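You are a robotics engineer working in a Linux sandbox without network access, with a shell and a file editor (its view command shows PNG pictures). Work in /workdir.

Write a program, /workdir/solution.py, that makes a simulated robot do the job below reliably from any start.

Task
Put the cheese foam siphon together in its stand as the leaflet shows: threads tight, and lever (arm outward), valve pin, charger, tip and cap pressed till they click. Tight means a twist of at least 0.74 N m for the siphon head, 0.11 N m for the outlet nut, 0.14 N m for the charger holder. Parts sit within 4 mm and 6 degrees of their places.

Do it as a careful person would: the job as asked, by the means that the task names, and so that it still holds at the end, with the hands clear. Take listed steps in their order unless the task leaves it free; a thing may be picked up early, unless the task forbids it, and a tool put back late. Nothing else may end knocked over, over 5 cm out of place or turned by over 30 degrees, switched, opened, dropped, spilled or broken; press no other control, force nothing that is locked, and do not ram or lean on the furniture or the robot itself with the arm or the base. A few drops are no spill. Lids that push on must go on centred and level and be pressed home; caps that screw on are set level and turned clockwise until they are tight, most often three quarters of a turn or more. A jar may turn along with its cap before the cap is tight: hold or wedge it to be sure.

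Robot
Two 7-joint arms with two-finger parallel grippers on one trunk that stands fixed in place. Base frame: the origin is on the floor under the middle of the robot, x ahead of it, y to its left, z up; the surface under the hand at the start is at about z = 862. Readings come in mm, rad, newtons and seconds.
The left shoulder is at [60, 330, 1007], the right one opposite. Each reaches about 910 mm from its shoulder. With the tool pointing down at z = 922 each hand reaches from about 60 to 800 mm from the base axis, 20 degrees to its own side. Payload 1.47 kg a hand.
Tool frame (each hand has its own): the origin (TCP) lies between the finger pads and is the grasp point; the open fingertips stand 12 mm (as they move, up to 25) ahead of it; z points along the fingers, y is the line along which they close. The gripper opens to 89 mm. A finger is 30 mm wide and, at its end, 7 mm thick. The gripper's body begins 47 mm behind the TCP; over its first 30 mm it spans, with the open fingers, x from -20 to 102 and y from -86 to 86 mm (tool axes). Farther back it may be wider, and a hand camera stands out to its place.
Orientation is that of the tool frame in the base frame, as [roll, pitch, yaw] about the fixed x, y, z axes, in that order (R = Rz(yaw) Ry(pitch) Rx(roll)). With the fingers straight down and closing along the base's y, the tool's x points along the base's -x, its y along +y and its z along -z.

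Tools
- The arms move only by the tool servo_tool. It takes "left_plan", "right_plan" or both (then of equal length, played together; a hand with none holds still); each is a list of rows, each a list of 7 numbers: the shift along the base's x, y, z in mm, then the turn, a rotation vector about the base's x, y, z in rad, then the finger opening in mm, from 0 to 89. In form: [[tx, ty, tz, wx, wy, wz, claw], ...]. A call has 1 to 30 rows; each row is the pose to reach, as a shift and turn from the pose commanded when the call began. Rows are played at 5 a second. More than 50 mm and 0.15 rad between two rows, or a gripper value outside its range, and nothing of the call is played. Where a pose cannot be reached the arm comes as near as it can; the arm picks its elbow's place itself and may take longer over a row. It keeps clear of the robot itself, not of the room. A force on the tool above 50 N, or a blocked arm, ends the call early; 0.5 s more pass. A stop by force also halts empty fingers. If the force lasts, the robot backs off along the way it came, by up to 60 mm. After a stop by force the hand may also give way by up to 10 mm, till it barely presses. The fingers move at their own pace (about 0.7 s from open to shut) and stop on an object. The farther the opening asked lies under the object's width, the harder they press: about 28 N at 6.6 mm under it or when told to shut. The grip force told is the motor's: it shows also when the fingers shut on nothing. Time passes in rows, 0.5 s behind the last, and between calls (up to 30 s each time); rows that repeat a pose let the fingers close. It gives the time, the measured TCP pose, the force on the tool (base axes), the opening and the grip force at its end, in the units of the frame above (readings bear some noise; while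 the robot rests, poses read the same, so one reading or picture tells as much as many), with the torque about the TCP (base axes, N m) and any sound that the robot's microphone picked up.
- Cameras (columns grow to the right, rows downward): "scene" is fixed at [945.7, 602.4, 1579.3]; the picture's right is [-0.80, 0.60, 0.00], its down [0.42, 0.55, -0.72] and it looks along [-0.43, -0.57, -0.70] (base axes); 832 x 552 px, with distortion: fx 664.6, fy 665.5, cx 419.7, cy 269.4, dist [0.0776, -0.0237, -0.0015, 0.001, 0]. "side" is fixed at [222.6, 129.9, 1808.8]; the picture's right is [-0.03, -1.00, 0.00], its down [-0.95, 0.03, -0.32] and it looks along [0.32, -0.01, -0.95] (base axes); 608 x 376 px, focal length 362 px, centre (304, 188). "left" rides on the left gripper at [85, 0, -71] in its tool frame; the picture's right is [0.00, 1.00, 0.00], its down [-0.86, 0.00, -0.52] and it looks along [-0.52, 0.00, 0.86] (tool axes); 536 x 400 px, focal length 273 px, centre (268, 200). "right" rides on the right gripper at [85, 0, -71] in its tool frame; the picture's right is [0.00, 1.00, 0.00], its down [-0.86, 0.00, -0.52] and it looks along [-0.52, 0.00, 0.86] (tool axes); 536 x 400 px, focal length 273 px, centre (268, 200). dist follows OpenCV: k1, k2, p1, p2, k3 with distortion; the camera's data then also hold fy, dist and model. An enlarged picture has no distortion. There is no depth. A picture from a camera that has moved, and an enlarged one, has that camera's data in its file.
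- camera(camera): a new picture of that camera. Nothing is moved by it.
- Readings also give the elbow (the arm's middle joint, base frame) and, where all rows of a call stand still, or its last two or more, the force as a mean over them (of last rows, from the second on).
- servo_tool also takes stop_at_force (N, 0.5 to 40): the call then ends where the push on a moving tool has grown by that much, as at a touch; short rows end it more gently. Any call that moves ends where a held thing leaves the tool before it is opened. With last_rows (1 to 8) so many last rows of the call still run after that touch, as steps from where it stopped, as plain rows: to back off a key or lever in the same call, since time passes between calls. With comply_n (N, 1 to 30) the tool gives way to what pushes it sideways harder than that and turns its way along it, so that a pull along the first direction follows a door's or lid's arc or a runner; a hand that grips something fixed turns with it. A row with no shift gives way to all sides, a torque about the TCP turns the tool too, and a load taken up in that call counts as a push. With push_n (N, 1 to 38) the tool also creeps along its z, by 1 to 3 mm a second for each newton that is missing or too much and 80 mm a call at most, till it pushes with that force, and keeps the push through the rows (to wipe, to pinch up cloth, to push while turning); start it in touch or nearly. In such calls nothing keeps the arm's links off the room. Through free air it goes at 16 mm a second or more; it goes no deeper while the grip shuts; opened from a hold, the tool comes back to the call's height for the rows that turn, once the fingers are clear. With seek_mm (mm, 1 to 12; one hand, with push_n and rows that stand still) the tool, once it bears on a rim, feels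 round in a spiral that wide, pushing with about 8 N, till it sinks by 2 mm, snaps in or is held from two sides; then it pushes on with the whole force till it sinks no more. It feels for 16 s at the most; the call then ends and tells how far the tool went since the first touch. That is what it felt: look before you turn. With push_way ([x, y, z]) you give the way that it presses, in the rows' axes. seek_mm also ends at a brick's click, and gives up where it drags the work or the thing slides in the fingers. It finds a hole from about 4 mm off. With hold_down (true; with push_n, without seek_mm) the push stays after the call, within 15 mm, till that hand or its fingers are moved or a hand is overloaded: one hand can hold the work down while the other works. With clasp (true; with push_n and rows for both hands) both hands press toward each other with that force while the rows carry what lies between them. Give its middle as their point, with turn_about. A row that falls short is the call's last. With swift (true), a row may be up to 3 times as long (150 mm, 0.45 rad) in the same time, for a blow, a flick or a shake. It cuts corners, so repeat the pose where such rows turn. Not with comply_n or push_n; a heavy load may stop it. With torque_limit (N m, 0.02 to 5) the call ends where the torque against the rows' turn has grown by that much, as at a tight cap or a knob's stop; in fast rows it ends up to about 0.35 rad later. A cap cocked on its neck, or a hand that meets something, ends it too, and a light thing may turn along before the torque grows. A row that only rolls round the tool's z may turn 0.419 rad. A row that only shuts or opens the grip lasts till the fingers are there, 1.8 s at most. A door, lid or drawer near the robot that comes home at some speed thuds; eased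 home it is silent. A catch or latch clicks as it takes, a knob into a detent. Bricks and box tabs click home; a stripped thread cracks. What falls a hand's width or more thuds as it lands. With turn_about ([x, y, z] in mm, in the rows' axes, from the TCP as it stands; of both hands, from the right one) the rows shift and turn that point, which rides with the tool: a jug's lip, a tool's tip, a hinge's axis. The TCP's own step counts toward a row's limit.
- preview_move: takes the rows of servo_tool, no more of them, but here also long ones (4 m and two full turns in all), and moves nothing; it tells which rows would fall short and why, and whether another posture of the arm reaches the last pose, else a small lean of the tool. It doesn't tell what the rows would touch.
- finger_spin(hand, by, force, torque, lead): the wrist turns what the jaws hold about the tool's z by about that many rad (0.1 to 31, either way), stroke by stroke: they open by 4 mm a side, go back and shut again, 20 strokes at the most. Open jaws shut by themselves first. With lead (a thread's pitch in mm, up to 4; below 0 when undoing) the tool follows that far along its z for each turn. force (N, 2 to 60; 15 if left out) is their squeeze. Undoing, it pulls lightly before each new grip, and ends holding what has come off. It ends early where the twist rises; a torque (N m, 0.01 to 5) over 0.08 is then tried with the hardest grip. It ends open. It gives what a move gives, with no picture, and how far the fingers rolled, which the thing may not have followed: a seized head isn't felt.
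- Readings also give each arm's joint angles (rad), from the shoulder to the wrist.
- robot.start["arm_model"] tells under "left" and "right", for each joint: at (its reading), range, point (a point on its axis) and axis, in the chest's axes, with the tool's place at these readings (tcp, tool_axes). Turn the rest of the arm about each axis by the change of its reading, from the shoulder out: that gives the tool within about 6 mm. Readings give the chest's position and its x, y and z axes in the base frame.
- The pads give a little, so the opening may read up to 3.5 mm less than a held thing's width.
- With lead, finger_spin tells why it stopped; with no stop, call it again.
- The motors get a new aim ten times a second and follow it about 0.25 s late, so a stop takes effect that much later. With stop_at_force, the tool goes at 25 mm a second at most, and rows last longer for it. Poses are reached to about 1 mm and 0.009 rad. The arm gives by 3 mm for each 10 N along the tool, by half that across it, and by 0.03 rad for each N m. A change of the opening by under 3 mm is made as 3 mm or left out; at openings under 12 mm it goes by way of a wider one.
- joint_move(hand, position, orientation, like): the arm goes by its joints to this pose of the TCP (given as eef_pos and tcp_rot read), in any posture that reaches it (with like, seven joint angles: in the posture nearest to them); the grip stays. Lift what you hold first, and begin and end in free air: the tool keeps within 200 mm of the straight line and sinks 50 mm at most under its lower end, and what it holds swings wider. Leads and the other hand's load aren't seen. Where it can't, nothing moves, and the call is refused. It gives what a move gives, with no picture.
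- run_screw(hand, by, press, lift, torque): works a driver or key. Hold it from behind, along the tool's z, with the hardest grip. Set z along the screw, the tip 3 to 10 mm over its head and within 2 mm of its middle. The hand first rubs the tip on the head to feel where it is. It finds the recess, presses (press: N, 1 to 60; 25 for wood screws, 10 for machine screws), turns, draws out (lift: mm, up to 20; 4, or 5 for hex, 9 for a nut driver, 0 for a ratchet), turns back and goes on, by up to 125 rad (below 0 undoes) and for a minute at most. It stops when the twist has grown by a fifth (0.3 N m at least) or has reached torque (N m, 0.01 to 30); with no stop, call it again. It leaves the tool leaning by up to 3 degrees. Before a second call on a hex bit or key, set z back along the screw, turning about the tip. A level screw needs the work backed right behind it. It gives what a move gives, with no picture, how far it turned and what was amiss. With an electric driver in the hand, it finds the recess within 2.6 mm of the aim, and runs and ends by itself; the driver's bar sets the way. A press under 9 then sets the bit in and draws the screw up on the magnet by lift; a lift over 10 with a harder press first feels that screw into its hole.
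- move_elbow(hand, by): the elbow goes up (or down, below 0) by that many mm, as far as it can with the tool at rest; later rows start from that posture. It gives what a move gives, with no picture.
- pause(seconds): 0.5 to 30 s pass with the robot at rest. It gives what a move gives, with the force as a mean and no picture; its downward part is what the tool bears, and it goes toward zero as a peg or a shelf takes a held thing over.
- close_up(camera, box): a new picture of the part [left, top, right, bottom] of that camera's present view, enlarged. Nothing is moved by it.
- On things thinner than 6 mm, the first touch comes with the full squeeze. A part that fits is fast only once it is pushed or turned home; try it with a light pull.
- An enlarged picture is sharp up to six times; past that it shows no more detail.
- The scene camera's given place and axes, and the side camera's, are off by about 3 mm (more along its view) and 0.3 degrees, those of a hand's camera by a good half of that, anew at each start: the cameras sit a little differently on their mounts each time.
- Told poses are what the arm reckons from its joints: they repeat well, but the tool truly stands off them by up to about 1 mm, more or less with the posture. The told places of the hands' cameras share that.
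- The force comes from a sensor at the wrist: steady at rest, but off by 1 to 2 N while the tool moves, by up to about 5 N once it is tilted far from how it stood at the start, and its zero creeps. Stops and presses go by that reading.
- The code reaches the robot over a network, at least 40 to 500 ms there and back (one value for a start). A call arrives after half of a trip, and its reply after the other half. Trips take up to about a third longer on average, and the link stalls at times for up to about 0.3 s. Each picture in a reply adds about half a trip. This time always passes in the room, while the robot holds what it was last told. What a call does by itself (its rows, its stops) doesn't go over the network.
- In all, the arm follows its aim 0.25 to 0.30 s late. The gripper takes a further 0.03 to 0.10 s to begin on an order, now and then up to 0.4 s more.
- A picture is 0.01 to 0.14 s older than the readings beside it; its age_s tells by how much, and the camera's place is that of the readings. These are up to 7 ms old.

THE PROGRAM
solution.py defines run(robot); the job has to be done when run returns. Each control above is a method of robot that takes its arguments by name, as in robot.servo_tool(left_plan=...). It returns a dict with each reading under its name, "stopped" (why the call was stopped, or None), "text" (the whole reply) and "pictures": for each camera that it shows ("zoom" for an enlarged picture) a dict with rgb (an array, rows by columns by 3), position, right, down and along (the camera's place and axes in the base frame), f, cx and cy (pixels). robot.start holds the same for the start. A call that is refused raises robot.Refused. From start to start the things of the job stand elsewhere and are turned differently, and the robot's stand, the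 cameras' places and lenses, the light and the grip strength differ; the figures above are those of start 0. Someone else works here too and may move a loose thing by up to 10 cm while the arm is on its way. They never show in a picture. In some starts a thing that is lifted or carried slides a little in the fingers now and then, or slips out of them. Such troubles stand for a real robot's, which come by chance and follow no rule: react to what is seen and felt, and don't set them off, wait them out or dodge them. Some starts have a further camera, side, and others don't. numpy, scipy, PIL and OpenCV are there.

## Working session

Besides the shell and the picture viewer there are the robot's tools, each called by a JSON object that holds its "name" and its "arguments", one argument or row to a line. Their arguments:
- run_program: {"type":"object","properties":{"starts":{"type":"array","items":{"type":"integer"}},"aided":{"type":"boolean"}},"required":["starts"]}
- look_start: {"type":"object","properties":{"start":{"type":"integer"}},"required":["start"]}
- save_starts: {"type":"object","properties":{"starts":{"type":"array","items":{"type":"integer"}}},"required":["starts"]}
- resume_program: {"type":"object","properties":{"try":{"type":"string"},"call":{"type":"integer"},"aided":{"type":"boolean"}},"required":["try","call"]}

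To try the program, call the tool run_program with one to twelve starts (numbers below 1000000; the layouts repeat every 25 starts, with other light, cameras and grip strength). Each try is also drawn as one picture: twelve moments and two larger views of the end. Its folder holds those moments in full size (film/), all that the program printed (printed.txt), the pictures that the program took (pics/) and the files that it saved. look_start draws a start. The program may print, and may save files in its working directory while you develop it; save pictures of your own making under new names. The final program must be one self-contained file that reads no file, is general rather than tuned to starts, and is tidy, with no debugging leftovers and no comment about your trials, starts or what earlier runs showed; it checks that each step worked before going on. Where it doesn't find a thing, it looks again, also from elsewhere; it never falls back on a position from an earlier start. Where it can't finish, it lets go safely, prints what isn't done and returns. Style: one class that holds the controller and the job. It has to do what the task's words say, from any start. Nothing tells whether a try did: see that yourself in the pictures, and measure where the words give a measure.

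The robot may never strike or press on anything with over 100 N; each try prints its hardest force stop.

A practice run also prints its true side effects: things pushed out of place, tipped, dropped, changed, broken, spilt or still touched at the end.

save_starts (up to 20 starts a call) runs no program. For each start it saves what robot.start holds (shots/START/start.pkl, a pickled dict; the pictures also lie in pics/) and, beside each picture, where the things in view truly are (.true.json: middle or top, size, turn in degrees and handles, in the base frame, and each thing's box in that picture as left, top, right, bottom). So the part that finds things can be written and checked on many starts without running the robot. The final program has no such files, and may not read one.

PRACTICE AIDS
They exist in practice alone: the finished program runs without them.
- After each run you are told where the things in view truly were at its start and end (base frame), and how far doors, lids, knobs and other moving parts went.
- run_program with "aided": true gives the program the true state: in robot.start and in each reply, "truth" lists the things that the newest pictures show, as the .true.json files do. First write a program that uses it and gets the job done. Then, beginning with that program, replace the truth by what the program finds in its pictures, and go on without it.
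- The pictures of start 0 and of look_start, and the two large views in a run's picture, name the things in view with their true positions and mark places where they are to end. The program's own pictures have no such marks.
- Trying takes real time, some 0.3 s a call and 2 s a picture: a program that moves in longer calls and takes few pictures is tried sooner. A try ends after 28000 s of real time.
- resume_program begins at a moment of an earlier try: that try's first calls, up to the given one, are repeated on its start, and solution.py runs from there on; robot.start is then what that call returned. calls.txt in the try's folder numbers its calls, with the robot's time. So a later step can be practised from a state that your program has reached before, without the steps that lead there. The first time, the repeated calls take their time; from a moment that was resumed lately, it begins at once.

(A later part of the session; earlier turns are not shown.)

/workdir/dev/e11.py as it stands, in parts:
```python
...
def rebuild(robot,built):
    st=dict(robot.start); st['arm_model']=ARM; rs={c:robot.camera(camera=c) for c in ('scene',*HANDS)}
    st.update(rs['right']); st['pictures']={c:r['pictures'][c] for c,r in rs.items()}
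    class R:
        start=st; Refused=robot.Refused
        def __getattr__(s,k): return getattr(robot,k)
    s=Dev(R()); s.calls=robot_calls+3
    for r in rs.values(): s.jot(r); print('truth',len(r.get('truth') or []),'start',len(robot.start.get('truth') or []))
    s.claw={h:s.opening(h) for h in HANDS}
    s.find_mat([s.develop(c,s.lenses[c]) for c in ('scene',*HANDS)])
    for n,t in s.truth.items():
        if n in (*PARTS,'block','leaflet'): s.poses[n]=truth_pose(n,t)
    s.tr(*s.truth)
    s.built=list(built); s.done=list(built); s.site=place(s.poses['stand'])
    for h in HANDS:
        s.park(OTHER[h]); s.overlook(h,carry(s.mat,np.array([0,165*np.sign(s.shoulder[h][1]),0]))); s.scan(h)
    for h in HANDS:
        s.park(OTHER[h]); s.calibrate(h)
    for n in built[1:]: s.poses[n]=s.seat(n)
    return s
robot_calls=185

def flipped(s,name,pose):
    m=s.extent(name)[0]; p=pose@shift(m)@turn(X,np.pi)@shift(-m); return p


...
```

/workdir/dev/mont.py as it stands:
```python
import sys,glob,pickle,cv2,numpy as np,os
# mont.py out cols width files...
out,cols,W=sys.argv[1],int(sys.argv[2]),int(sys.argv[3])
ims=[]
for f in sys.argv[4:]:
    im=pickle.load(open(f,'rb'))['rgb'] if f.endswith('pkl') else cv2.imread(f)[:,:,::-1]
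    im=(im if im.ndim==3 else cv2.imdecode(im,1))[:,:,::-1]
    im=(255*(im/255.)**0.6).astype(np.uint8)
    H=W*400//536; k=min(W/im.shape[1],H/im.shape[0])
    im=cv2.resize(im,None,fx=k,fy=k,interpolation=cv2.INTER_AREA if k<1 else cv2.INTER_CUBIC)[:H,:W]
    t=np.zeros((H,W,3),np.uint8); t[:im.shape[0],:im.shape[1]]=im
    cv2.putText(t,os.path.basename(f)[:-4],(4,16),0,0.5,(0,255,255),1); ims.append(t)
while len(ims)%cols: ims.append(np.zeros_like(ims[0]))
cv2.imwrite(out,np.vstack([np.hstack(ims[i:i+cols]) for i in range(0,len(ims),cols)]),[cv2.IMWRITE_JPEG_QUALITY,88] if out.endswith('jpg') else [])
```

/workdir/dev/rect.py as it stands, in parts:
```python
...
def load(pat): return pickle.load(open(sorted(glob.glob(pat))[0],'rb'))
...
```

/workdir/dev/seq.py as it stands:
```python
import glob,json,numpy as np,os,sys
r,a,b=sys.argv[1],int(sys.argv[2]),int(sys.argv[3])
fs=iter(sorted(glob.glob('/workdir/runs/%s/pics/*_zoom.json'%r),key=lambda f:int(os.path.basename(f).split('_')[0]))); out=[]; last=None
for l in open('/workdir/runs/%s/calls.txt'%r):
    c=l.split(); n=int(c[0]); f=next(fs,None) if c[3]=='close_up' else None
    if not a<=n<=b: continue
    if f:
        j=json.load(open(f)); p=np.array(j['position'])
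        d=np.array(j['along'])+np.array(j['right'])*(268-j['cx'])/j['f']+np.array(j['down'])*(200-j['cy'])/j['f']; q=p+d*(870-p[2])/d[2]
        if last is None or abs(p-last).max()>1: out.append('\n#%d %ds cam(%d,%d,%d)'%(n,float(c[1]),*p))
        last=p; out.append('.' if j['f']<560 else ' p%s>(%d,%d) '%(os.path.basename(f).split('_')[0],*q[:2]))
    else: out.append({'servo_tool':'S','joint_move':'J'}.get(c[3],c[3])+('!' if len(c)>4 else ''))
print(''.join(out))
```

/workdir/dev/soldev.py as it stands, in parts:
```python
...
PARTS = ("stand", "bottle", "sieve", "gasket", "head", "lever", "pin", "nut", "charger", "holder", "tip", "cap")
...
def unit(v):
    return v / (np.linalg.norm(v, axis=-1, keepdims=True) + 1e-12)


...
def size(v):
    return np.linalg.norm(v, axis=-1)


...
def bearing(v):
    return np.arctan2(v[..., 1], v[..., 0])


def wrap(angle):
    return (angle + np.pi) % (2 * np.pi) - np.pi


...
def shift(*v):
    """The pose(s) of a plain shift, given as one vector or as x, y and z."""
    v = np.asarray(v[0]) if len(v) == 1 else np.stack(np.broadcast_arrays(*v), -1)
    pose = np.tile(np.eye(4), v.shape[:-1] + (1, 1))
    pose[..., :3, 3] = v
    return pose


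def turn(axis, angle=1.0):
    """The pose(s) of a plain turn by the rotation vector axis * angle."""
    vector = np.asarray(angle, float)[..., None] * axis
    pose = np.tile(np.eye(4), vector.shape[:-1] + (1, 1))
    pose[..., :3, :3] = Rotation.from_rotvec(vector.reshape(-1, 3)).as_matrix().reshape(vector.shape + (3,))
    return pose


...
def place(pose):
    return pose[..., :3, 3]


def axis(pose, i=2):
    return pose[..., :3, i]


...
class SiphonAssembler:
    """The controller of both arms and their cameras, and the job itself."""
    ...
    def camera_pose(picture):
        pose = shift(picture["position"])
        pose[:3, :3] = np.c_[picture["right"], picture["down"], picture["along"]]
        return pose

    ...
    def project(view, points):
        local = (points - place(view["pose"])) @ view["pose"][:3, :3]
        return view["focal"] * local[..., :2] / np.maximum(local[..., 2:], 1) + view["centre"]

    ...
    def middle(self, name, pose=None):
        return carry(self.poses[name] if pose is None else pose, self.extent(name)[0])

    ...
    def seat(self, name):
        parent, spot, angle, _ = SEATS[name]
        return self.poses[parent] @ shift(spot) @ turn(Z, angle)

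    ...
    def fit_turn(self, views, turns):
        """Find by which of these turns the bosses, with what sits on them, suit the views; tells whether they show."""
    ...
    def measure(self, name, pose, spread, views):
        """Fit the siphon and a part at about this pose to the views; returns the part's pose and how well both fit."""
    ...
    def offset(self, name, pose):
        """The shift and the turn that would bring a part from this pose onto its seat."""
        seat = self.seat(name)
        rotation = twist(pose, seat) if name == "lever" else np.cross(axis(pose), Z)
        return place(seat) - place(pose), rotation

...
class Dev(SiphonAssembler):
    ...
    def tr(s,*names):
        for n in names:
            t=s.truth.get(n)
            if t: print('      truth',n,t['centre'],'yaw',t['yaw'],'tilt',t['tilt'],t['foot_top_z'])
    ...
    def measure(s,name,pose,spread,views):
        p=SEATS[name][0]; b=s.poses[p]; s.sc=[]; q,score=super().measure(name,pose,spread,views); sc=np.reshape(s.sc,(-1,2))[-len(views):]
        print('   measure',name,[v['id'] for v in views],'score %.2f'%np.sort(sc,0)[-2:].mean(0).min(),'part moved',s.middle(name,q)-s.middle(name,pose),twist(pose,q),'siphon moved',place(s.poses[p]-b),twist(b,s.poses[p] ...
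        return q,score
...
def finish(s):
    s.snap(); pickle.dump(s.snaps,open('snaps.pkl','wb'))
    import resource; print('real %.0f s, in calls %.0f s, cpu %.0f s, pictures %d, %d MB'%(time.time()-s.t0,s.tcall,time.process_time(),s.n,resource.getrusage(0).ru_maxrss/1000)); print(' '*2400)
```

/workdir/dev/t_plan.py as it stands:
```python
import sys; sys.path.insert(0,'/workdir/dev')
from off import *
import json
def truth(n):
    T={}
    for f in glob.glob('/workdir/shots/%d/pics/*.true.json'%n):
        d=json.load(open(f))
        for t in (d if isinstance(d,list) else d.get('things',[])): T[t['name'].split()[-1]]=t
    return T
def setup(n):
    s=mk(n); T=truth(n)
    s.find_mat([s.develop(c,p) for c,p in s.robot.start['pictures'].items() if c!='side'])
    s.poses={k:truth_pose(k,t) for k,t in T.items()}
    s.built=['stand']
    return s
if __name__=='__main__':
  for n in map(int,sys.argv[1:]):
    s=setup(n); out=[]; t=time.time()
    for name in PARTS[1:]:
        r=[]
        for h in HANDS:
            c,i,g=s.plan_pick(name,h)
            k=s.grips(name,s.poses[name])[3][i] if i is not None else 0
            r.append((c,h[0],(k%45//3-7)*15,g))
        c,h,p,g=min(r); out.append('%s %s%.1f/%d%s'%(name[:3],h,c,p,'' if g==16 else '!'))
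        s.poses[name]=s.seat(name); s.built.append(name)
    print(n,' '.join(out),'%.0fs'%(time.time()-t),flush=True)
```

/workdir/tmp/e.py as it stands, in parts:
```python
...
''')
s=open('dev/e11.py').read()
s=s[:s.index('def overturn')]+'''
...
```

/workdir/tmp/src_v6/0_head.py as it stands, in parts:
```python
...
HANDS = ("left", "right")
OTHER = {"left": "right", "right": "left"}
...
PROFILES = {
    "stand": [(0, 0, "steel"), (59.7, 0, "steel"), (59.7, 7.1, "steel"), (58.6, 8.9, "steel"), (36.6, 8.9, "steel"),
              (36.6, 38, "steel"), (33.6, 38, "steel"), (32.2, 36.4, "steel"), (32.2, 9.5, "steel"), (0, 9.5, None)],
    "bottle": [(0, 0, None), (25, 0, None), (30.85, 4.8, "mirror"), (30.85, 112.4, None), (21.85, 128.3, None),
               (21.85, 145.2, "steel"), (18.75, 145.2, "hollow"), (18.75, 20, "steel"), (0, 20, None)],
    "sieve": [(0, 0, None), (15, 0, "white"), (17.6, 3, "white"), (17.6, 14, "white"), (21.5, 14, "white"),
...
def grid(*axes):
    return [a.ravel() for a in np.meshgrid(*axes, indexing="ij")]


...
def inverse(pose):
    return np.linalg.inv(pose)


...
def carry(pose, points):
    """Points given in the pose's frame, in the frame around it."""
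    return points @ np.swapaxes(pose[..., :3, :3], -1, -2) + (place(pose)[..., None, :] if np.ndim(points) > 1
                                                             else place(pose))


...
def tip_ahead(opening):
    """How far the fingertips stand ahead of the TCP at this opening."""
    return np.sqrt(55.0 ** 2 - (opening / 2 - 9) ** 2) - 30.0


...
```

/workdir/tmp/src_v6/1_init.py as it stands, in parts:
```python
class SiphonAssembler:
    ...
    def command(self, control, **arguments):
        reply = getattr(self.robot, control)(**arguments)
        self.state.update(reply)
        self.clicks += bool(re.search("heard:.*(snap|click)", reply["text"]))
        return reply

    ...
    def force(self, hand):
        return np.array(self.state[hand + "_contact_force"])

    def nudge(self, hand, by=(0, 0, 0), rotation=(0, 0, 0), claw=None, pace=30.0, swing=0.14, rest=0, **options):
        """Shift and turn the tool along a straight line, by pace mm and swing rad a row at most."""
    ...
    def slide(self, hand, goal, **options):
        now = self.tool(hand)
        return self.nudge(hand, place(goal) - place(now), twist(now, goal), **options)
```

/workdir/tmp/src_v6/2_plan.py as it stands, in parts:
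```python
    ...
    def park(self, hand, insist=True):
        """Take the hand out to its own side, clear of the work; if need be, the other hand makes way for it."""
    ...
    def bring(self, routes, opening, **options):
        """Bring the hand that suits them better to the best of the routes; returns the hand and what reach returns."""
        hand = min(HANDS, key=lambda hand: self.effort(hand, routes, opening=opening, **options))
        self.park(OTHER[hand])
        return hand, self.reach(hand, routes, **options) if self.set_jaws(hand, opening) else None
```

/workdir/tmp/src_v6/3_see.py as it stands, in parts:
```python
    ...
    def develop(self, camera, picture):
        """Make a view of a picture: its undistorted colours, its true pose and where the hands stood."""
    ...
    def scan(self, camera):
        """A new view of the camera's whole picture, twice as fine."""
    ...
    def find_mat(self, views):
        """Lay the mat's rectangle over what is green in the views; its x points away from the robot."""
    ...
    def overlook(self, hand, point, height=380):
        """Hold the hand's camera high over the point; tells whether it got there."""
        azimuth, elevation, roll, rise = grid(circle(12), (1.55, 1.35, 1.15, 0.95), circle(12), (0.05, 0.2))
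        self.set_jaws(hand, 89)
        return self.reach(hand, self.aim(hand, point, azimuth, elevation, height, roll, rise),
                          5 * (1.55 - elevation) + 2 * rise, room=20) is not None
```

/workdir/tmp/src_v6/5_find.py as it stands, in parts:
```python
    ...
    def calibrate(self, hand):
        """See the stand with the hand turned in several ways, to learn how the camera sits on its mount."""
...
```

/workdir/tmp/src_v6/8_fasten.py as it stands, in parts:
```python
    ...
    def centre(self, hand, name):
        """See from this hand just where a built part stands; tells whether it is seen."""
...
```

```bash
cd /workdir; cat src/3_see.py; sed -n 1,172p src/4_fit.py
```

```text
    # ------------------------------------------------------------------ pictures

    @staticmethod
    def camera_pose(picture):
        pose = shift(picture["position"])
        pose[:3, :3] = np.c_[picture["right"], picture["down"], picture["along"]]
        return pose

    def develop(self, camera, picture):
        """Make a view of a picture: its undistorted colours, its true pose and where the hands stood."""
        rgb, pose = picture["rgb"], self.camera_pose(picture)
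        focal, centre = picture["f"], np.array([picture["cx"], picture["cy"]]) - 0.5
        if "dist" in picture:
            ideal = np.array([[focal, 0, centre[0]], [0, focal, centre[1]], [0, 0, 1]])
            real = ideal.copy()
            real[1, 1] = picture.get("fy", focal)
            rgb = cv2.undistort(rgb, real, np.array(picture["dist"], float), None, ideal)
        if camera in HANDS:
            pose = shift(self.tool(camera)[:3, :3] @ self.mount_error[camera]) @ pose
        return {"camera": camera, "rgb": rgb, "pose": pose, "focal": focal, "centre": centre,
                "hands": {hand: self.stance(hand) for hand in HANDS}}

    def shoot(self, camera, point=None, radius=None):
        """A new view from the camera: its whole picture, or enlarged round a point."""
        if point is None:
            return self.develop(camera, self.command("camera", camera=camera)["pictures"][camera])
        lens = self.lenses[camera]
        pose = self.tool(camera) @ self.mount[camera] if camera in HANDS else self.camera_pose(lens)
        local = carry(inverse(pose), point)
        whole = np.array(lens["rgb"].shape[1::-1])
        half = whole * np.clip(lens["f"] * radius * size(local) / local[2] ** 2 / whole[1], 1 / 12, 0.49)
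        middle = np.clip(lens["f"] * local[:2] / local[2] + (lens["cx"], lens["cy"]), half, whole - half)
        box = [int(round(v)) for v in np.r_[middle - half, middle + half]]
        return self.develop(camera, self.command("close_up", camera=camera, box=box)["pictures"]["zoom"])

    def scan(self, camera):
        """A new view of the camera's whole picture, twice as fine."""
        height, width = (count // 2 for count in self.lenses[camera]["rgb"].shape[:2])
        tiles = [[self.command("close_up", camera=camera, box=[x, y, x + width, y + height])["pictures"]["zoom"]
                  for x in (0, width)] for y in (0, height)]
        rgb = np.vstack([np.hstack([tile["rgb"] for tile in row]) for row in tiles])
        view = self.develop(camera, dict(tiles[0][0], rgb=rgb))
        if camera not in self.mat_colour:
            spots = self.mat_spots(6, -15)
            colours = self.sample(rgb, self.project(view, spots[self.in_sight(view, spots)])[None])
            self.mat_colour[camera] = np.median(colours[0], 0).astype(np.float32)
        return view

    def mat_spots(self, step, beyond):
        """Points all over the mat, and so far beyond its edge."""
        x, y = grid(*(np.arange(-half, half, step) for half in MAT_HALF + beyond))
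        spots = carry(self.mat, np.c_[x, y, 0 * x])
        return np.c_[spots[:, :2], self.floor(spots)]

    @staticmethod
    def project(view, points):
        local = (points - place(view["pose"])) @ view["pose"][:3, :3]
        return view["focal"] * local[..., :2] / np.maximum(local[..., 2:], 1) + view["centre"]

    @staticmethod
    def sample(image, pixels):
        return cv2.remap(image, pixels.astype(np.float32), None, cv2.INTER_LINEAR)

    def in_sight(self, view, points):
        """Whether the points lie inside the picture and are not hidden by a hand or an arm."""
        pixels = self.project(view, points)
        seen = ((pixels > 2) & (pixels < np.array(view["rgb"].shape[1::-1]) - 3)).all(-1)
        for hand, stance in view["hands"].items():
            seen &= ~self.hand_cut(points, place(view["pose"]), stance, hand == view["camera"])
        return seen

    def stance(self, hand):
        return self.tool(hand), self.opening(hand), np.c_[self.arm_balls(hand, self.joints(hand))[1:]]

    def hand_cut(self, points, eye, stance, fingers_only=False):
        """Whether the line from each point to the eye passes through a hand or its arm."""
        tool, opening, arm = stance
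        boxes = hand_boxes(opening)[:4 if fingers_only else None]
        cut = [boxes_cut(carry(inverse(tool), points) * mirror, carry(inverse(tool), eye) * mirror, boxes)
               for mirror in ((1, 1, 1), (1, -1, 1))]
        return np.any(cut if fingers_only else cut + [self.balls_cut(points, eye, arm)], 0)

    @staticmethod
    def balls_cut(points, eye, balls):
        """Whether the line from each point to the eye passes through one of the balls."""
        middles = balls[:, :3] - eye
        along = unit(points - eye) @ middles.T
        return ((dot(middles, middles) - along ** 2 < balls[:, 3] ** 2) & (along > 0)
                & (along < size(points - eye)[:, None])).any(1)

    def aim(self, hand, point, azimuth, elevation, distance, roll, rise):
        """Tool poses whose camera sees the point from that side, by rise above the picture's middle."""
        eyes = point + np.asarray(distance)[..., None] * heading(azimuth, elevation)
        return (shift(eyes) @ turn(Z, azimuth + np.pi / 2) @ turn(X, -np.pi / 2 - elevation) @ turn(Z, roll)
                @ turn(X, -rise) @ inverse(self.mount[hand]))

    def find_mat(self, views):
        """Lay the mat's rectangle over what is green in the views; its x points away from the robot."""
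        step, count = 4.0, 300
        x, y = np.meshgrid(np.arange(count) * step, (np.arange(count) - count / 2) * step)
        points = np.stack([x, y, np.full_like(x, MAT_Z)], -1)
        votes = np.zeros(x.shape, np.float32)
        for view in views:
            shade = np.log(cv2.GaussianBlur(view["rgb"], (0, 0), 1.5).astype(np.float32) + 12)
            green = shade @ np.float32([-0.5, 1, -0.5])
            green = self.sample(((green > 0.05) & (green < 0.3)).astype(np.float32), self.project(view, points))
            votes += (green - 0.35) * self.in_sight(view, points.reshape(-1, 3)).reshape(x.shape)
        best, sides = [], tuple(int(v) | 1 for v in 2 * MAT_HALF / step)
        for degrees in range(-90, 90):
            spin = cv2.getRotationMatrix2D((count / 2, count / 2), degrees, 1)
            cover = cv2.blur(cv2.warpAffine(votes, spin, (count, count)), sides)
            _, score, _, spot = cv2.minMaxLoc(cover)
            best.append((score, degrees, *(cv2.invertAffineTransform(spin) @ (*spot, 1))))
        score, degrees, column, row = max(best)
        self.mat = shift(column * step, (row - count / 2) * step, MAT_Z) @ turn(Z, np.radians(degrees))
        return score > 0.3

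    def overlook(self, hand, point, height=380):
        """Hold the hand's camera high over the point; tells whether it got there."""
        azimuth, elevation, roll, rise = grid(circle(12), (1.55, 1.35, 1.15, 0.95), circle(12), (0.05, 0.2))
        self.set_jaws(hand, 89)
        return self.reach(hand, self.aim(hand, point, azimuth, elevation, height, roll, rise),
                          5 * (1.55 - elevation) + 2 * rise, room=20) is not None

    # ------------------------------------------------------------------ fitting shapes to pictures

    @staticmethod
    def pieces(name):
        return [(profile, shift(foot) @ turn(Y, lean))
                for profile, foot, lean in COMPOUNDS.get(name, [(name, (0, 0, 0), 0)])]

    def skin(self, name):
        """Samples all over a thing: (place, tangent, both sides' normals), length, crease or not, and colour."""
        if ("skin", name) in self.cache:
            return self.cache["skin", name]
        step = max(self.extent(name)[1] / 14, 1.0)
        facet = turn(Z, np.pi / FACETS)[:3, :3]
        samples = []
        for profile, local in self.pieces(name):
            corners = np.array([(r, 0, z) for r, z, _ in PROFILES[profile]], float)
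            colours = [colour for _, _, colour in PROFILES[profile][:-1]]
            sides = np.diff(corners, axis=0)
            normals = unit(np.cross(Y, sides))
            section = []
            for i, (corner, side, normal) in enumerate(zip(corners, sides, normals)):
                count = int(np.ceil(size(side) / step))
                section += [((corner + side * (k + 0.5) / count, unit(side), facet @ normal, normal @ facet),
                             size(side) / count, False, colours[i] or "") for k in range(count)]
                crease = dot(normals[i - 1], normal) < 0.85 or colours[i - 1] != colours[i]
                section.append(((corner, Y, normals[i - 1], normal), 2 * np.pi * corner[0] / FACETS, crease, ""))
            for spin in local @ turn(Z, circle(FACETS)):
                samples += [(np.dot(frame, spin[:3, :3].T) + np.outer((1, 0, 0, 0), place(spin)), *rest)
                            for frame, *rest in section if rest[0] > 0]
        for low, high, colour in BOXES.get(name, []):
            middle, half = np.add(high, low) / 2, np.subtract(high, low) / 2
            for (way, one, two), a, b in itertools.product(((X, Y, Z), (Y, Z, X), (Z, X, Y)), (1, -1), (1, -1)):
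                for along in np.arange(step / 4 - half @ way, half @ way, step / 2):
                    spot = middle + along * way + half * a * one
                    samples += [((spot + half * b * two, way, a * one, b * two), step / 2, True, ""),
                                ((spot + half * b * two * 0.6, way, a * one, a * one), step / 2, False, colour)]
        self.cache["skin", name] = [np.array(column) for column in zip(*samples)]
        return self.cache["skin", name]

    def extent(self, name):
        """A thing's middle, in its own frame, and how far it reaches from there."""
        if ("extent", name) not in self.cache:
            balls = self.balls(name)
            middle = ((balls[:, :3] - balls[:, 3:]).min(0) + (balls[:, :3] + balls[:, 3:]).max(0)) / 2
            middle = np.where(abs(middle) < 2, 0, middle)
            self.cache["extent", name] = middle, (size(balls[:, :3] - middle) + balls[:, 3]).max()
        return self.cache["extent", name]

    def hidden(self, points, eye, things):
        """Whether one of the things (name: pose) stands between each point and the eye."""
        covered = np.zeros(len(points), bool)
        for name, pose in things.items():
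            middle, reach = self.extent(name)
            behind = points + unit(points - eye) * reach
            if not self.balls_cut(behind, eye, np.array([(*carry(pose, middle), reach + 4)])).any():
                continue
            for low, high, _ in BOXES.get(name, []):
                covered |= boxes_cut(carry(inverse(pose), points), carry(inverse(pose), eye), np.array([(low, high)]))
            for profile, local in self.pieces(name):
                into = inverse(pose @ local)
                covered |= profile_cut(carry(into, points), carry(into, eye), PROFILES[profile])
        return covered

    def outline(self, name, pose, eye):
        """The thing's edges as seen from the eye, in its own frame: places, tangents, normals and weights."""
        frames, lengths, creases, _ = self.skin(name)
        eye = carry(inverse(pose), eye)
        facing = dot(frames[:, 2:], eye - frames[:, :1]) > 0
        rim = facing[:, 0] != facing[:, 1]
        chosen = np.flatnonzero(rim | (facing[:, 0] & creases))
        normals = unit(frames[:, 2] + frames[:, 3])
        chosen = chosen[~self.hidden(frames[chosen, 0] + 0.2 * normals[chosen], eye, {name: np.eye(4)})]
        return frames[chosen, 0], frames[chosen, 1], normals[chosen], (lengths * (0.4 + 0.6 * rim))[chosen]

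    @staticmethod
    def slopes(view):
        """Per pixel: how steeply the colour changes (1 is a faint edge), and the doubled direction of that."""
        if "slopes" not in view:
            shade = np.log(view["rgb"].astype(np.float32) + 15)
            light = shade.mean(2, keepdims=True)
            layers = np.dstack([cv2.GaussianBlur(light, (0, 0), 0.9), 2 * cv2.GaussianBlur(shade - light, (0, 0), 1.5)])
            across, down = (cv2.Sobel(layers, -1, *order, scale=1 / 8) for order in ((1, 0), (0, 1)))
            xx, yy, xy = dot(across, across), dot(down, down), dot(across, down)
            steep = np.sqrt(xx + yy) + 1e-6
            faint = 0.008 + 2 * np.median(steep)
            view["slopes"] = np.dstack([steep / faint, (xx - yy) / steep ** 2, 2 * xy / steep ** 2])
        return view["slopes"]

    def edges_near(self, view, pixels, normals, span):
        """The clearest edges along each normal: how many pixels off they lie, and how clear they are (0 to 1)."""
        steps = np.arange(-span, span + 1)
        slopes = self.sample(self.slopes(view), pixels[:, None] + steps[:, None] * normals[:, None])
        steep = slopes[..., 0]
        before, here, after = steep[:, :-2], steep[:, 1:-1], steep[:, 2:]
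        aligned = dot(slopes[:, 1:-1, 1:], heading(2 * bearing(normals))[:, None, :2])
        clarity = (here > before) * (here >= after) * here ** 2 / (here ** 2 + 1) * np.clip(2.5 * aligned - 1.3, 0, 1)
        offsets = steps[1:-1] + 0.5 * (before - after) / np.minimum(before + after - 2 * here, -1e-3)
        best = np.argsort(-clarity * (1 - 0.4 * abs(steps[1:-1]) / span), 1)[:, :6]
        return np.take_along_axis(offsets, best, 1), np.take_along_axis(clarity, best, 1)

    def levers(self, view, points, normals, pivot):
        """How many pixels the points go along their normals for a shift and for a turn about the pivot."""
        pull = np.stack([dot(self.project(view, points + 0.01 * way) - self.project(view, points), normals)
                         for way in (X, Y, Z)], -1) / 0.01
        return np.c_[pull, np.cross(points - pivot, pull)]

    def match(self, view, edges_at, pose, middle, spread):
        """Move a shape onto the view's edges, within the spread; returns a sighting or None."""
        total, sighting, start = np.zeros(6), None, pose
        for share, tries in ((1.0, 40), (0.3, 16), (0.0, 1)):
            own, tangents, weights = edges_at(pose)
            if len(own) < 15:
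                return None
            points, weights = carry(pose, own), weights / weights.sum()
            pixels = self.project(view, points)
            normals = unit(self.project(view, carry(pose, own + 0.01 * tangents)) - pixels)[:, ::-1] * (1, -1)
            levers = self.levers(view, points, normals, carry(pose, middle)) @ spread
            fine = max(0.2 * view["focal"] / size(points.mean(0) - place(view["pose"])), 1.0)
            play = share * np.sqrt(weights @ dot(levers, levers))
            offsets, clarity = self.edges_near(view, pixels, normals, int(min(2.5 * play + 4 * fine + 2, 110)))
            moves = share * np.random.default_rng(0).normal(size=(tries, 6)) * (np.arange(tries) > 0)[:, None]
            for width in np.geomspace(max(0.35 * play, 1.5 * fine), fine, 8):
                misses = offsets - (moves @ levers.T)[..., None]
                trust = clarity / (1 + (misses / width) ** 2) ** 2
                nearest = trust.argmax(-1)[..., None]
                trust, misses = (np.take_along_axis(a, nearest, -1)[..., 0] for a in (trust, misses))
                targets = dot(pixels, normals) + moves @ levers.T + misses
                weighted = levers.T * (30 * weights * trust / width ** 2)[:, None]
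                moves += np.linalg.solve(weighted @ levers + np.eye(6),
                                         weighted @ misses[..., None] - (total + moves)[..., None])[..., 0]
            best = np.argmax(trust @ weights - 0.004 * dot(total + moves, total + moves))
            total += moves[best]
            pose = displaced(start, middle, spread @ total)
            sighting = {"view": view, "pose": pose, "points": own, "normals": normals, "targets": targets[best],
                        "weights": 30 * weights * trust[best] / fine ** 2, "score": trust[best] @ weights}
        return sighting

    def sight(self, view, group, spread):
        """Find a rigid group of things (name: pose) in the view; the sighting tells the pose of the first."""
        first, pose = next(iter(group.items()))
        within = {name: inverse(pose) @ own for name, own in group.items()}
        others = {name: own for name, own in self.scene().items() if name not in group}
        eye = place(view["pose"])
        lengths = []

        def edges_at(guess):
            found, things = [], {name: guess @ local for name, local in within.items()}
            for name, local in within.items():
                points, tangents, normals, weights = self.outline(name, things[name], eye)
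                outside = carry(things[name], points + 0.3 * normals)
                rest = {other: own for other, own in {**others, **things}.items() if other != name}
                seen = self.in_sight(view, outside) & ~self.hidden(outside, eye, rest)
                found.append((carry(local, points), tangents @ local[:3, :3].T, weights, seen))
            points, tangents, weights, seen = (np.concatenate(column) for column in zip(*found))
            lengths.append((weights[seen].sum(), weights.sum()))
            return points[seen], tangents[seen], weights[seen]

        sighting = self.match(view, edges_at, pose, self.extent(first)[0], spread)
        return dict(sighting or {"score": 0.0, "pose": pose}, name=first, length=lengths[-1][0],
                    shown=lengths[-1][0] / lengths[-1][1])

    def scene(self):
        """The poses of all things, those in the hands included."""
        carried = {load[0]: self.tool(hand) @ load[1] for hand, load in self.held.items() if load}
        return {**self.poses, **carried}

    def middle(self, name, pose=None):
        return carry(self.poses[name] if pose is None else pose, self.extent(name)[0])

    def bottom(self, name, pose):
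        return carry(pose, self.skin(name)[0][:, 0])[:, 2].min()
```

```bash
cd /workdir; python3 dev/seq.py 049_start248 240 460 | tr '\n' ' ' | sed 's/cam([-0-9,]*)//g'; echo; cat dev/e7.py
```

```text
JS #242 412s  p277>(562,-51) SSSSSSSSSSSSSSSSSSSSSSSSSSSSSSSSS #276 464s  p313>(397,-37) JJSJ #281 473s  p319>(453,-115) JJ #284 476s  p322>(620,-19) SJS #288 481s  p326>(590,64) SSSSS #294 488s  p332>(575,31) SJJ #298 493s  p337>(341,-37) SSSSSJJJS #308 509s  p347>(490,-254) SJJ #312 515s  p351>(636,31) JJ #315 519s  p354>(594,145) SSSSSSSSSSJJJ #329 543s  p369>(594,80) JJ #332 547s  p372>(317,250) JJSJJ #338 558s  p379>(440,23) SSSSSJJJJ #348 574s  p389>(595,79) JJ #351 578s  p392>(315,253) JJSJJ #357 589s  p399>(425,73) SSSSSSJJJJ #368 610s  p410>(525,161) JJJJ #373 618s  p416>(594,-28) JJSJJ #379 629s  p422>(495,153) SSSSSJJJJJJS #392 652s  p436>(399,-75) JJ #395 656s  p439>(788,46) JJ #398 660s  p442>(177,566) SSSSSSSJJSJJ #411 682s  p455>(554,37) SSSSSSJJJJ #422 703s  p467>(651,47) JJ #425 708s  p470>(563,199) SJJ #429 714s  p474>(389,-70) SSSSSJJS #438 727s  p484>(447,194) SJJ #442 732s  p488>(812,48) JJ #445 736s  p491>(306,-243) SSSSSJSJSSSJJS #460 768s  p507>(382,-45)  
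def run(robot):
    s=Dev.resumed(robot) if 'SNAP' in globals() else Dev(robot)
    try:
        if s.done:
            s.done+=itertools.takewhile(s.install,PARTS[len(s.done):]); s.withdraw(); print(s.done)
        else: s.run()
        s.peek(*PARTS)
    except Exception: traceback.print_exc(file=sys.stdout)
    finish(s)
```

```bash
cd /workdir/runs/049_start248/pics; python3 /workdir/dev/mont.py /workdir/tmp/m.jpg 4 330 {369,372,379,389,392,399,410,416,422,436,439,455}_zoom.png
```

```text
(no output)
```

View /workdir/tmp/m.jpg

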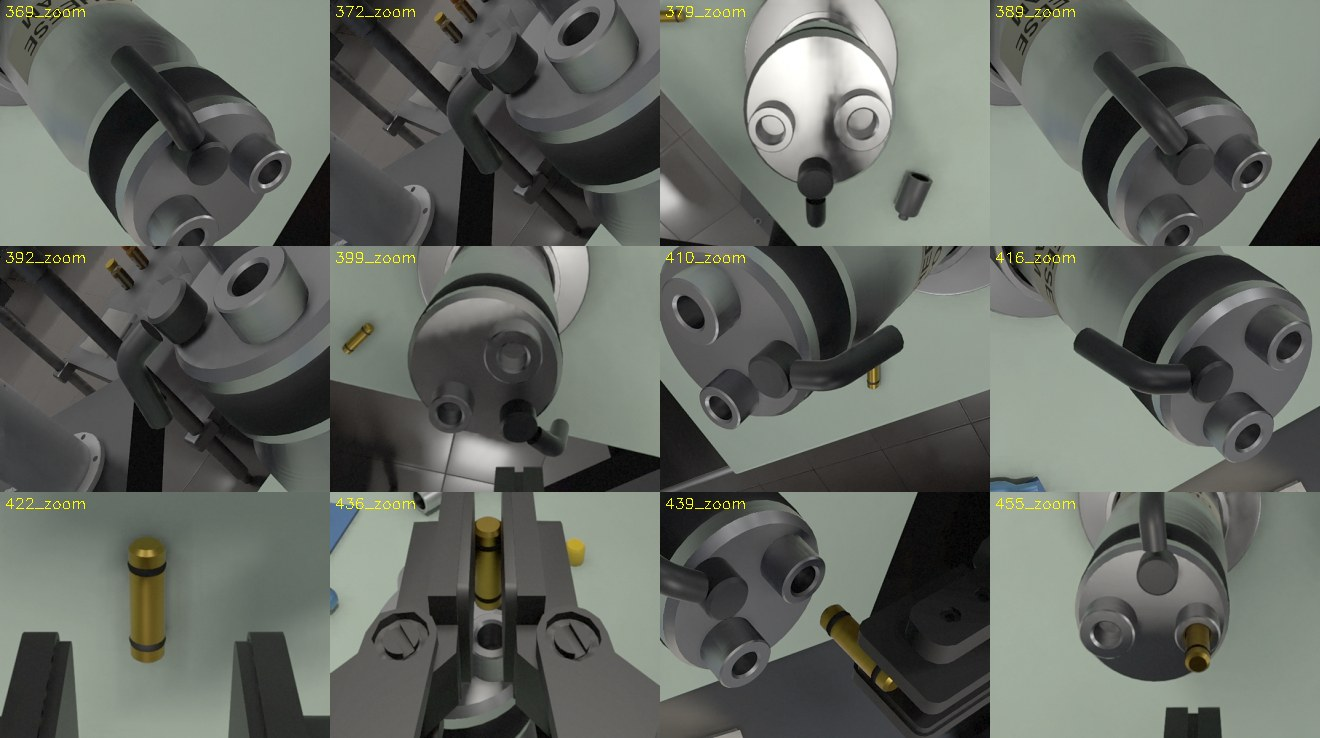

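```bash
cd /workdir; sed -n 1,12p dev/dry.py | cut -c1-200; cat > dev/t_lev.py <<'E'
import sys,glob,json,os,pickle; sys.path.insert(0,'/workdir/dev')
from soldev import *
from PIL import Image
T={247:(371,-23,155,1),248:(479,31,-77,5),249:(411,-77,48,-1),250:(496,104,25,-2),251:(481,-45,81,1),252:(513,-77,95,0),253:(502,63,28,-2),254:(391,-51,-93,-1)}
st=pickle.load(open(glob.glob('/workdir/shots/*/start.pkl')[0],'rb'))
class R: start=st
def view(f):
    j=json.load(open(f)); rgb=np.array(Image.open(f[:-4]+'png').convert('RGB'))
    return {'camera':'x','rgb':rgb,'pose':SiphonAssembler.camera_pose(j),'focal':j['f'],'centre':np.array([j['cx'],j['cy']])-0.5,'hands':{}}
def fresh(s,x,y,a):
    s.built=list(PARTS[:6]); s.poses={'stand':shift(x,y,862)}
    for n in PARTS[1:6]:
        s.poses[n]=s.seat(n)
        if n=='head': s.poses[n]=s.poses[n]@turn(Z,np.radians(a))
if __name__=='__main__':
  s=SiphonAssembler(R())
  for n in map(int,sys.argv[1:]):
    x,y,a,d=T[n]; out=[]; k=0
    for f in sorted(glob.glob('/workdir/runs/049_start%d/pics/*_zoom.json'%n),key=lambda f:int(os.path.basename(f).split('_')[0])):
        v=view(f); fresh(s,x,y,a); p=s.middle('lever'); px=s.project(v,p); e=place(v['pose'])-p
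        if size(e)>300 or v['focal']<560 or not (0<px[0]<536 and 0<px[1]<400) or e[2]<0: continue
        lv=s.poses.pop('lever'); s.built.pop()
        if not s.fit_turn([v],0.22*np.arange(-1,2)): continue
        s.built.append('lever'); s.poses['lever']=s.seat('lever')
        q,fit=s.measure('lever',s.seat('lever'),np.diag([1,1,3,.05,.05,.08]),[v]); by,rot=s.offset('lever',q)
        if fit[1]<0.3 or by[2]<-4: continue
        out.append('%s e%.0f a%.0f: %+.1f (%.2f,%.2f) z%.1f'%(os.path.basename(f)[:3],np.degrees(np.arcsin(unit(e)[2])),np.degrees(wrap(bearing(e)-bearing(axis(lv,0)))),-np.degrees(rot[2]),*fit,-by[2]))
        if len(out)>9: break
    print(n,'true',d,'\n  '+'\n  '.join(out))
E
export OMP_NUM_THREADS=1; cat src/*.py dev/hook.py > dev/soldev.py; (python3 dev/t_lev.py 248 250 247 251 > tmp/a.txt 2>&1 &  python3 dev/t_lev.py 249 252 253 254 > tmp/b.txt 2>&1; wait); paste tmp/a.txt tmp/b.txt | expand -t 48
```

```text
"""kinematic dry run of the planning on true poses"""
import sys; sys.path.insert(0,'/workdir/dev')
from off import *
from t_plan import truth
class Dry(SiphonAssembler):
    def __init__(s,n):
        super().__init__(FakeRobot(n)); s.T={k:truth_pose(k,t) for k,t in truth(n).items()}; s.out=[]; s.calls=0; s.n=n
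        if os.path.exists('/workdir/tmp/poses%d.pkl'%n): s.T.update(pickle.load(open('/workdir/tmp/poses%d.pkl'%n,'rb')))
    def setq(s,h,q):
        t=s.links(h,q)[0]; s.state[h+'_joint angles']=list(q); s.state[h+'_eef_pos']=list(place(t)); s.state[h+'_tcp_rot']=angles(t)
    def command(s,c,**k):
        s.calls+=1
248 true 5                                      249 true -1 
  369 e46 a7: -2.7 (0.57,0.44) z1.3               383 e46 a-159: +2.6 (0.49,0.46) z2.9
  379 e64 a177: -3.6 (0.59,0.63) z-1.5            385 e46 a-77: -6.7 (0.42,0.78) z-0.3
  389 e46 a6: +1.7 (0.59,0.46) z1.4               389 e58 a176: +2.2 (0.37,0.43) z-0.1
  392 e31 a107: +1.9 (0.58,0.54) z1.7             402 e46 a-159: -0.6 (0.64,0.68) z0.0
  399 e59 a142: +1.9 (0.45,0.54) z-1.4            404 e46 a142: -0.1 (0.64,0.59) z-0.1
  410 e46 a46: +4.7 (0.57,0.63) z-0.5             455 e61 a138: -1.2 (0.42,0.70) z-1.6
  416 e46 a-33: +4.6 (0.54,0.59) z-0.3            468 e43 a-173: +0.7 (0.52,0.60) z-0.5
  439 e44 a-23: +3.7 (0.67,0.54) z0.5             470 e50 a118: +0.1 (0.57,0.58) z-0.5
  442 e25 a118: +3.9 (0.53,0.63) z-0.2            571 e35 a93: +2.5 (0.31,0.38) z-2.7
  455 e73 a-11: +4.6 (0.50,0.74) z-1.5          252 true 0 
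250 true -2                                       395 e22 a163: -2.4 (0.34,0.57) z0.1
  375 e31 a-114: +2.7 (0.28,0.69) z2.3          253 true -2 
  378 e45 a-54: -1.8 (0.49,0.51) z1.1             353 e45 a-159: -0.8 (0.59,0.61) z1.1
  396 e32 a-114: -3.2 (0.50,0.55) z-1.3           356 e46 a-80: -1.2 (0.62,0.65) z1.6
  399 e45 a-54: -1.7 (0.52,0.52) z-1.2            372 e45 a-139: -1.1 (0.58,0.70) z-0.4
  425 e45 a49: -2.0 (0.65,0.68) z-0.1             375 e47 a-40: -1.8 (0.56,0.60) z-0.5
  450 e44 a-123: -1.6 (0.57,0.77) z0.1            414 e70 a-55: -1.9 (0.50,0.69) z0.1
  452 e50 a-71: -0.5 (0.57,0.65) z-2.0            427 e43 a-143: -0.9 (0.59,0.65) z-0.6
  538 e45 a-139: +0.6 (0.32,0.33) z1.7            429 e47 a-94: -1.8 (0.53,0.64) z-0.3
247 true 1                                        446 e37 a-126: -0.1 (0.44,0.65) z0.0
  386 e46 a-24: -1.8 (0.55,0.53) z0.8           254 true -1 
  388 e46 a56: +0.2 (0.61,0.63) z0.6              381 e47 a-95: -0.3 (0.59,0.67) z0.3
  406 e45 a-23: +0.5 (0.55,0.58) z-2.0            384 e45 a4: -1.5 (0.62,0.60) z-0.8
  409 e46 a55: +0.7 (0.62,0.58) z-1.0             402 e36 a134: -2.3 (0.66,0.61) z0.5
  427 e22 a-130: +0.8 (0.56,0.57) z0.3            405 e45 a-2: -0.9 (0.65,0.56) z-0.4
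  430 e50 a130: -0.6 (0.57,0.59) z0.3             430 e45 a-126: -0.4 (0.55,0.59) z0.4
  443 e71 a73: +0.2 (0.51,0.70) z-0.4           
  460 e49 a131: +0.4 (0.58,0.66) z-0.3          
  479 e26 a-147: +0.9 (0.52,0.33) z1.7          
  543 e50 a130: -6.8 (0.30,0.75) z1.1           
251 true 1                                      
  369 e47 a50: +2.4 (0.63,0.48) z3.3            
  376 e64 a77: +0.5 (0.47,0.53) z1.3            
  387 e47 a49: +0.9 (0.59,0.66) z-0.2           
  390 e45 a170: +0.3 (0.63,0.64) z-0.8          
  409 e45 a177: +0.7 (0.60,0.62) z-1.4          
  412 e60 a60: +0.7 (0.70,0.74) z-0.1           
  426 e72 a-28: +0.9 (0.53,0.61) z-1.0          
```

```bash
cd /workdir
python3 - <<'E'
t=open('dev/e11.py').read()
head=t[:t.index('def flipped')].replace('robot_calls=185','robot_calls=351')
head=head.replace('''    for h in HANDS:
        s.park(OTHER[h]); s.overlook(h,carry(s.mat,np.array([0,165*np.sign(s.shoulder[h][1]),0]))); s.scan(h)
    for h in HANDS:
        s.park(OTHER[h]); s.calibrate(h)
    for n in built[1:]: s.poses[n]=s.seat(n)
''','''    s.poses['lever']=s.seat('lever')
''').replace("    s.tr(*s.truth)\n","    s.tr('head','lever')\n").replace("s.find_mat([s.develop(c,s.lenses[c]) for c in ('scene',*HANDS)])","s.mat=pickle.load(open('/workdir/tmp/mats.pkl','rb'))[23]; s.poses['leaflet']=s.mat@shift(237,0,-12)@turn(Y,.52)")
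head+='''
ANGLE=142
def run(robot):
    s=rebuild(robot,PARTS[:6]); name='lever'
    try:
        def peek(w): s.command('camera',camera='scene'); print(w,[(s.truth[n]['centre'],s.truth[n]['yaw'],s.truth[n]['tilt']) for n in('bottle','head','lever')])
        top = place(s.seat(name)) + (PROFILES[name][-1][1] + tip_ahead(0)) * Z
        spin, aside = grid(bearing(axis(s.seat(name),0))+np.radians([ANGLE]), (0, -8, 8))
        tools = shift(top) @ turn(Z, spin) @ turn(X, np.pi) @ shift(aside, 0, 0)
        hand, index = s.bring(shift(0, 0, (45, 0)) @ tools[:, None], 0, costs=abs(aside) / 30, ignore=(name,), room=1)
        print(hand,aside[index]); before = place(s.seat(name)); s.centre(hand, "head")
        goal = shift(place(s.seat(name)) - before) @ tools[index]; print(place(goal)); peek('hover')
        s.slide(hand, shift(9 * Z) @ goal, pace=5, stop_at_force=5)
        s.slide(hand, shift(-2 * Z) @ goal, pace=1.5, stop_at_force=4); peek('touch')
        for push in (14, 26, 38): s.nudge(hand, rest=5, push_n=push); peek(push)
        s.nudge(hand, (42 + 0.7 * s.force(hand)[2]) * Z, pace=15); peek('up')
    except Exception: traceback.print_exc(file=sys.stdout)
    finish(s)
'''
open('dev/e12.py','w').write(head)
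E
dev/mk e12
```

```text
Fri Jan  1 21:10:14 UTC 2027
```

{"name": "resume_program", "arguments": {
  "try": "049_start248",
  "call": 351,
  "aided": true
}}

```text
start 248: the program ran to its end; ended at 603 s after 21 calls; force stops 0; side effects: none; picture: runs/050_start248/film.png
truly, at the start (base frame, mm): siphon stand middle [501.0, -28.0, 881.0], turned 133.0 degrees; siphon bottle middle [628.0, 82.0, 934.0], turned -43.0 degrees; neck sieve middle [686.0, 159.0, 871.0], turned 57.0 degrees; head gasket middle [622.0, 203.0, 867.0], turned 153.0 degrees; siphon head middle [658.0, -41.0, 884.0], turned 116.0 degrees; siphon lever middle [341.0, -37.0, 868.0], turned -81.0 degrees; brass valve pin middle [493.0, 152.0, 866.0], turned 10.0 degrees; outlet nut middle [385.0, -70.0, 873.0], turned -94.0 degrees; gas charger middle [528.0, -145.0, 871.0], turned 112.0 degrees; charger holder middle [359.0, -232.0, 875.0], turned -166.0 degrees; foam tip middle [296.0, -198.0, 871.0], turned 32.0 degrees; tip cap middle [306.0, -92.0, 871.0], turned -32.0 degrees; small drying block middle [525.0, -212.0, 878.0], turned -132.0 degrees
truly, at the end (base frame, mm): siphon stand middle [479.0, 32.0, 881.0], turned 125.0 degrees; siphon bottle middle [480.0, 33.0, 942.0], turned -85.0 degrees; neck sieve middle [479.0, 32.0, 1010.0], turned 11.0 degrees; head gasket middle [480.0, 32.0, 1018.0], turned 110.0 degrees; siphon head middle [480.0, 33.0, 1025.0], turned -76.0 degrees; siphon lever middle [447.0, 27.0, 1031.0], turned -73.0 degrees; brass valve pin middle [493.0, 152.0, 866.0], turned 10.0 degrees; outlet nut middle [385.0, -70.0, 873.0], turned -94.0 degrees; gas charger middle [528.0, -145.0, 871.0], turned 112.0 degrees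; charger holder middle [359.0, -232.0, 875.0], turned -166.0 degrees; foam tip middle [296.0, -198.0, 871.0], turned 32.0 degrees; tip cap middle [306.0, -92.0, 871.0], turned -32.0 degrees; small drying block middle [525.0, -212.0, 878.0], turned -132.0 degrees
76.0, 0), ([447.0, 27.0, 1031.0], -73.0, 0)]
real 27 s, in calls 26 s, cpu 1 s, pictures 1, 117 MB
```

```bash
cd /workdir; cut -c1-210 $(ls -d runs/* | tail -1)/printed.txt | grep -v '^ *$' | tail -32
```

```text
truth 14 start 14
truth 14 start 14
truth 14 start 14
      truth head [479.0, 33.0, 1025.0] yaw -76.0 tilt 0 [1003.0, 1047.0]
      truth lever [447.0, 27.0, 1031.0] yaw -74.0 tilt 6 [1014.0, 1049.0]
#355 t580 park<bring r jm [ 452. -280. 1072.] q [-0.2 -0.1 -0.   2.   0.6  1.6 -0.8] 
#356 t583 park<bring r jm [ 367. -498. 1157.] q [-0.5 -0.4 -0.   1.9 -0.   1.7  0. ] 
#357 t585 set_jaws<bring l 0,0,0 r0.00 c0 -> 366.9,498.1,1156.7 F 0.1,-0.2,0.2 M 0.04,0.01,0.01 w0 g21 (1s)
#358 t587 bring<run l jm [ 484.  299. 1144.] q [ 0.1 -0.2  0.   1.7 -0.   1.6  0.1] 
#359 t589 bring<run l jm [ 458.   31. 1114.] q [ 0.6  0.1 -0.   1.5 -0.   1.5  0.2] 
left 0
[ 460.58   30.24 1069.35]
hover [([479.0, 33.0, 942.0], -85.0, 0), ([479.0, 33.0, 1025.0], -76.0, 0), ([447.0, 27.0, 1031.0], -74.0, 6)]
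#362 t593 run<<module> l 2.4,-2.4,-35.6 r0.00 c0 stop=5 -> 460.5,28.2,1079.6 F 0.2,0,0.3 M 0.02,0.02,0.01 w0 g21 (2s)
#363 t595 run<<module> l 0.1,2,-12.2 r0.01 c0 stop=4 -> 460.8,29.8,1070.3 F 0.1,-0.2,0.7 M 0.05,0.01,0.01 w0 g22 (2s) stopped in row 9 (left hand): touch
touch [([479.0, 33.0, 942.0], -85.0, 0), ([479.0, 33.0, 1025.0], -76.0, 0), ([446.0, 27.0, 1032.0], -74.0, 0)]
#365 t597 run<<module> l 0,0,0 r0.00 c0 push=14 -> 460.9,29.5,1070.1 F -3,2.1,14.6 M 0.13,0.09,0.02 w0 g22 (3s)
14 [([479.0, 33.0, 943.0], -85.0, 0), ([479.0, 33.0, 1025.0], -76.0, 0), ([447.0, 27.0, 1032.0], -74.0, 0)]
#367 t599 run<<module> l 0,0,0 r0.00 c0 push=26 -> 460.9,29.4,1069.3 F -5.1,4,25.6 M 0.17,0.28,0.01 w0 g22 (3s) heard: snap
26 [([480.0, 32.0, 943.0], -85.0, 0), ([480.0, 32.0, 1025.0], -76.0, 0), ([447.0, 26.0, 1031.0], -74.0, 0)]
#369 t601 run<<module> l 0,0,0 r0.00 c0 push=38 -> 460.9,29.2,1069.3 F -7.4,5.6,37.6 M 0.24,0.38,0.01 w0 g22 (3s)
38 [([480.0, 32.0, 943.0], -85.0, 0), ([480.0, 32.0, 1025.0], -76.0, 0), ([447.0, 26.0, 1031.0], -74.0, 0)]
#371 t603 run<<module> l 0,0,68.3 r0.00 c0 -> 460.5,30.1,1109.5 F 0.1,0.1,-0.1 M 0,0.02,0 w0 g21 (2s)
up [([480.0, 33.0, 942.0], -85.0, 0), ([480.0, 33.0, 1025.0], -76.0, 0), ([447.0, 27.0, 1031.0], -73.0, 0)]
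real 27 s, in calls 26 s, cpu 1 s, pictures 1, 117 MB
```

```bash
cd /workdir; cat > /tmp/q.py <<'E'
import sys; sys.path.insert(0,'/workdir/dev')
from t_lev import *
s=SiphonAssembler(R())
for n,(x,y,a,d) in T.items():
    fresh(s,x,y,a); lv=s.poses['lever']
    for f in sorted(glob.glob('/workdir/runs/049_start%d/pics/*_zoom.json'%n),key=lambda f:int(os.path.basename(f).split('_')[0])):
        j=json.load(open(f)); t=SiphonAssembler.camera_pose(j)@inverse(s.mount['left']); w=inverse(lv)@t
        if t[2,2]<-0.99 and size(place(w)[:2])<13 and 70<w[2,3]<85: print(n,d,os.path.basename(f),place(w).round(1),np.degrees(bearing(axis(w,0))).round())
E
python3 /tmp/q.py; sed -n 355,366p runs/049_start248/calls.txt
```

```text
247 1 394_zoom.json [ 0.2 -0.3 80.3] -35.0
248 5 399_zoom.json [ 0.7  1.3 79.8] 137.0
249 -1 389_zoom.json [ 1.3  4.5 79.1] 177.0
250 -2 385_zoom.json [ 3.  -1.4 80.2] 80.0
251 1 376_zoom.json [ 0.9 -5.  80.1] 69.0
252 0 358_zoom.json [ 4.9 -3.7 79.4] 70.0
253 -2 359_zoom.json [-4.3 -1.1 80.1] -43.0
254 -1 368_zoom.json [ 1.1  2.5 79.5] -102.0
355 587.6 s joint_move
356 589.8 s joint_move
357 589.9 s close_up
358 593.1 s servo_tool
359 595.6 s servo_tool
360 597.4 s servo_tool
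361 599.2 s servo_tool
362 601.0 s servo_tool
363 602.6 s servo_tool
364 604.2 s joint_move
365 605.6 s joint_move
366 608.2 s joint_move
```

```bash
cd /workdir; sed -i 's/^ANGLE=.*/ANGLE=90/' dev/e12.py; dev/mk e12
```

```text
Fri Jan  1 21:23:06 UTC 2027
```

{"name": "resume_program", "arguments": {
  "try": "049_start248",
  "call": 351,
  "aided": true
}}

```text
start 248: the program ran to its end; ended at 589 s after 8 calls; force stops 0; side effects: none; picture: runs/051_start248/film.png
truly, at the start (base frame, mm): siphon stand middle [501.0, -28.0, 881.0], turned 133.0 degrees; siphon bottle middle [628.0, 82.0, 934.0], turned -43.0 degrees; neck sieve middle [686.0, 159.0, 871.0], turned 57.0 degrees; head gasket middle [622.0, 203.0, 867.0], turned 153.0 degrees; siphon head middle [658.0, -41.0, 884.0], turned 116.0 degrees; siphon lever middle [341.0, -37.0, 868.0], turned -81.0 degrees; brass valve pin middle [493.0, 152.0, 866.0], turned 10.0 degrees; outlet nut middle [385.0, -70.0, 873.0], turned -94.0 degrees; gas charger middle [528.0, -145.0, 871.0], turned 112.0 degrees; charger holder middle [359.0, -232.0, 875.0], turned -166.0 degrees; foam tip middle [296.0, -198.0, 871.0], turned 32.0 degrees; tip cap middle [306.0, -92.0, 871.0], turned -32.0 degrees; small drying block middle [525.0, -212.0, 878.0], turned -132.0 degrees
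truly, at the end (base frame, mm): siphon stand middle [479.0, 32.0, 881.0], turned 125.0 degrees; siphon bottle middle [479.0, 33.0, 942.0], turned -85.0 degrees; siphon head middle [479.0, 33.0, 1025.0], turned -76.0 degrees; siphon lever middle [447.0, 27.0, 1031.0], turned -74.0 degrees; brass valve pin middle [493.0, 152.0, 866.0], turned 10.0 degrees; outlet nut middle [385.0, -70.0, 873.0], turned -94.0 degrees; gas charger middle [528.0, -145.0, 871.0], turned 112.0 degrees; charger holder middle [359.0, -232.0, 875.0], turned -166.0 degrees; foam tip middle [296.0, -198.0, 871.0], turned 32.0 degrees; tip cap middle [306.0, -92.0, 871.0], turned -32.0 degrees; small drying block middle [525.0, -212.0, 878.0], turned -132.0 degrees
           ~~~~~~~~~~^^^^^^^
KeyError: 'gasket'
real 6 s, in calls 6 s, cpu 1 s, pictures 0, 91 MB
```

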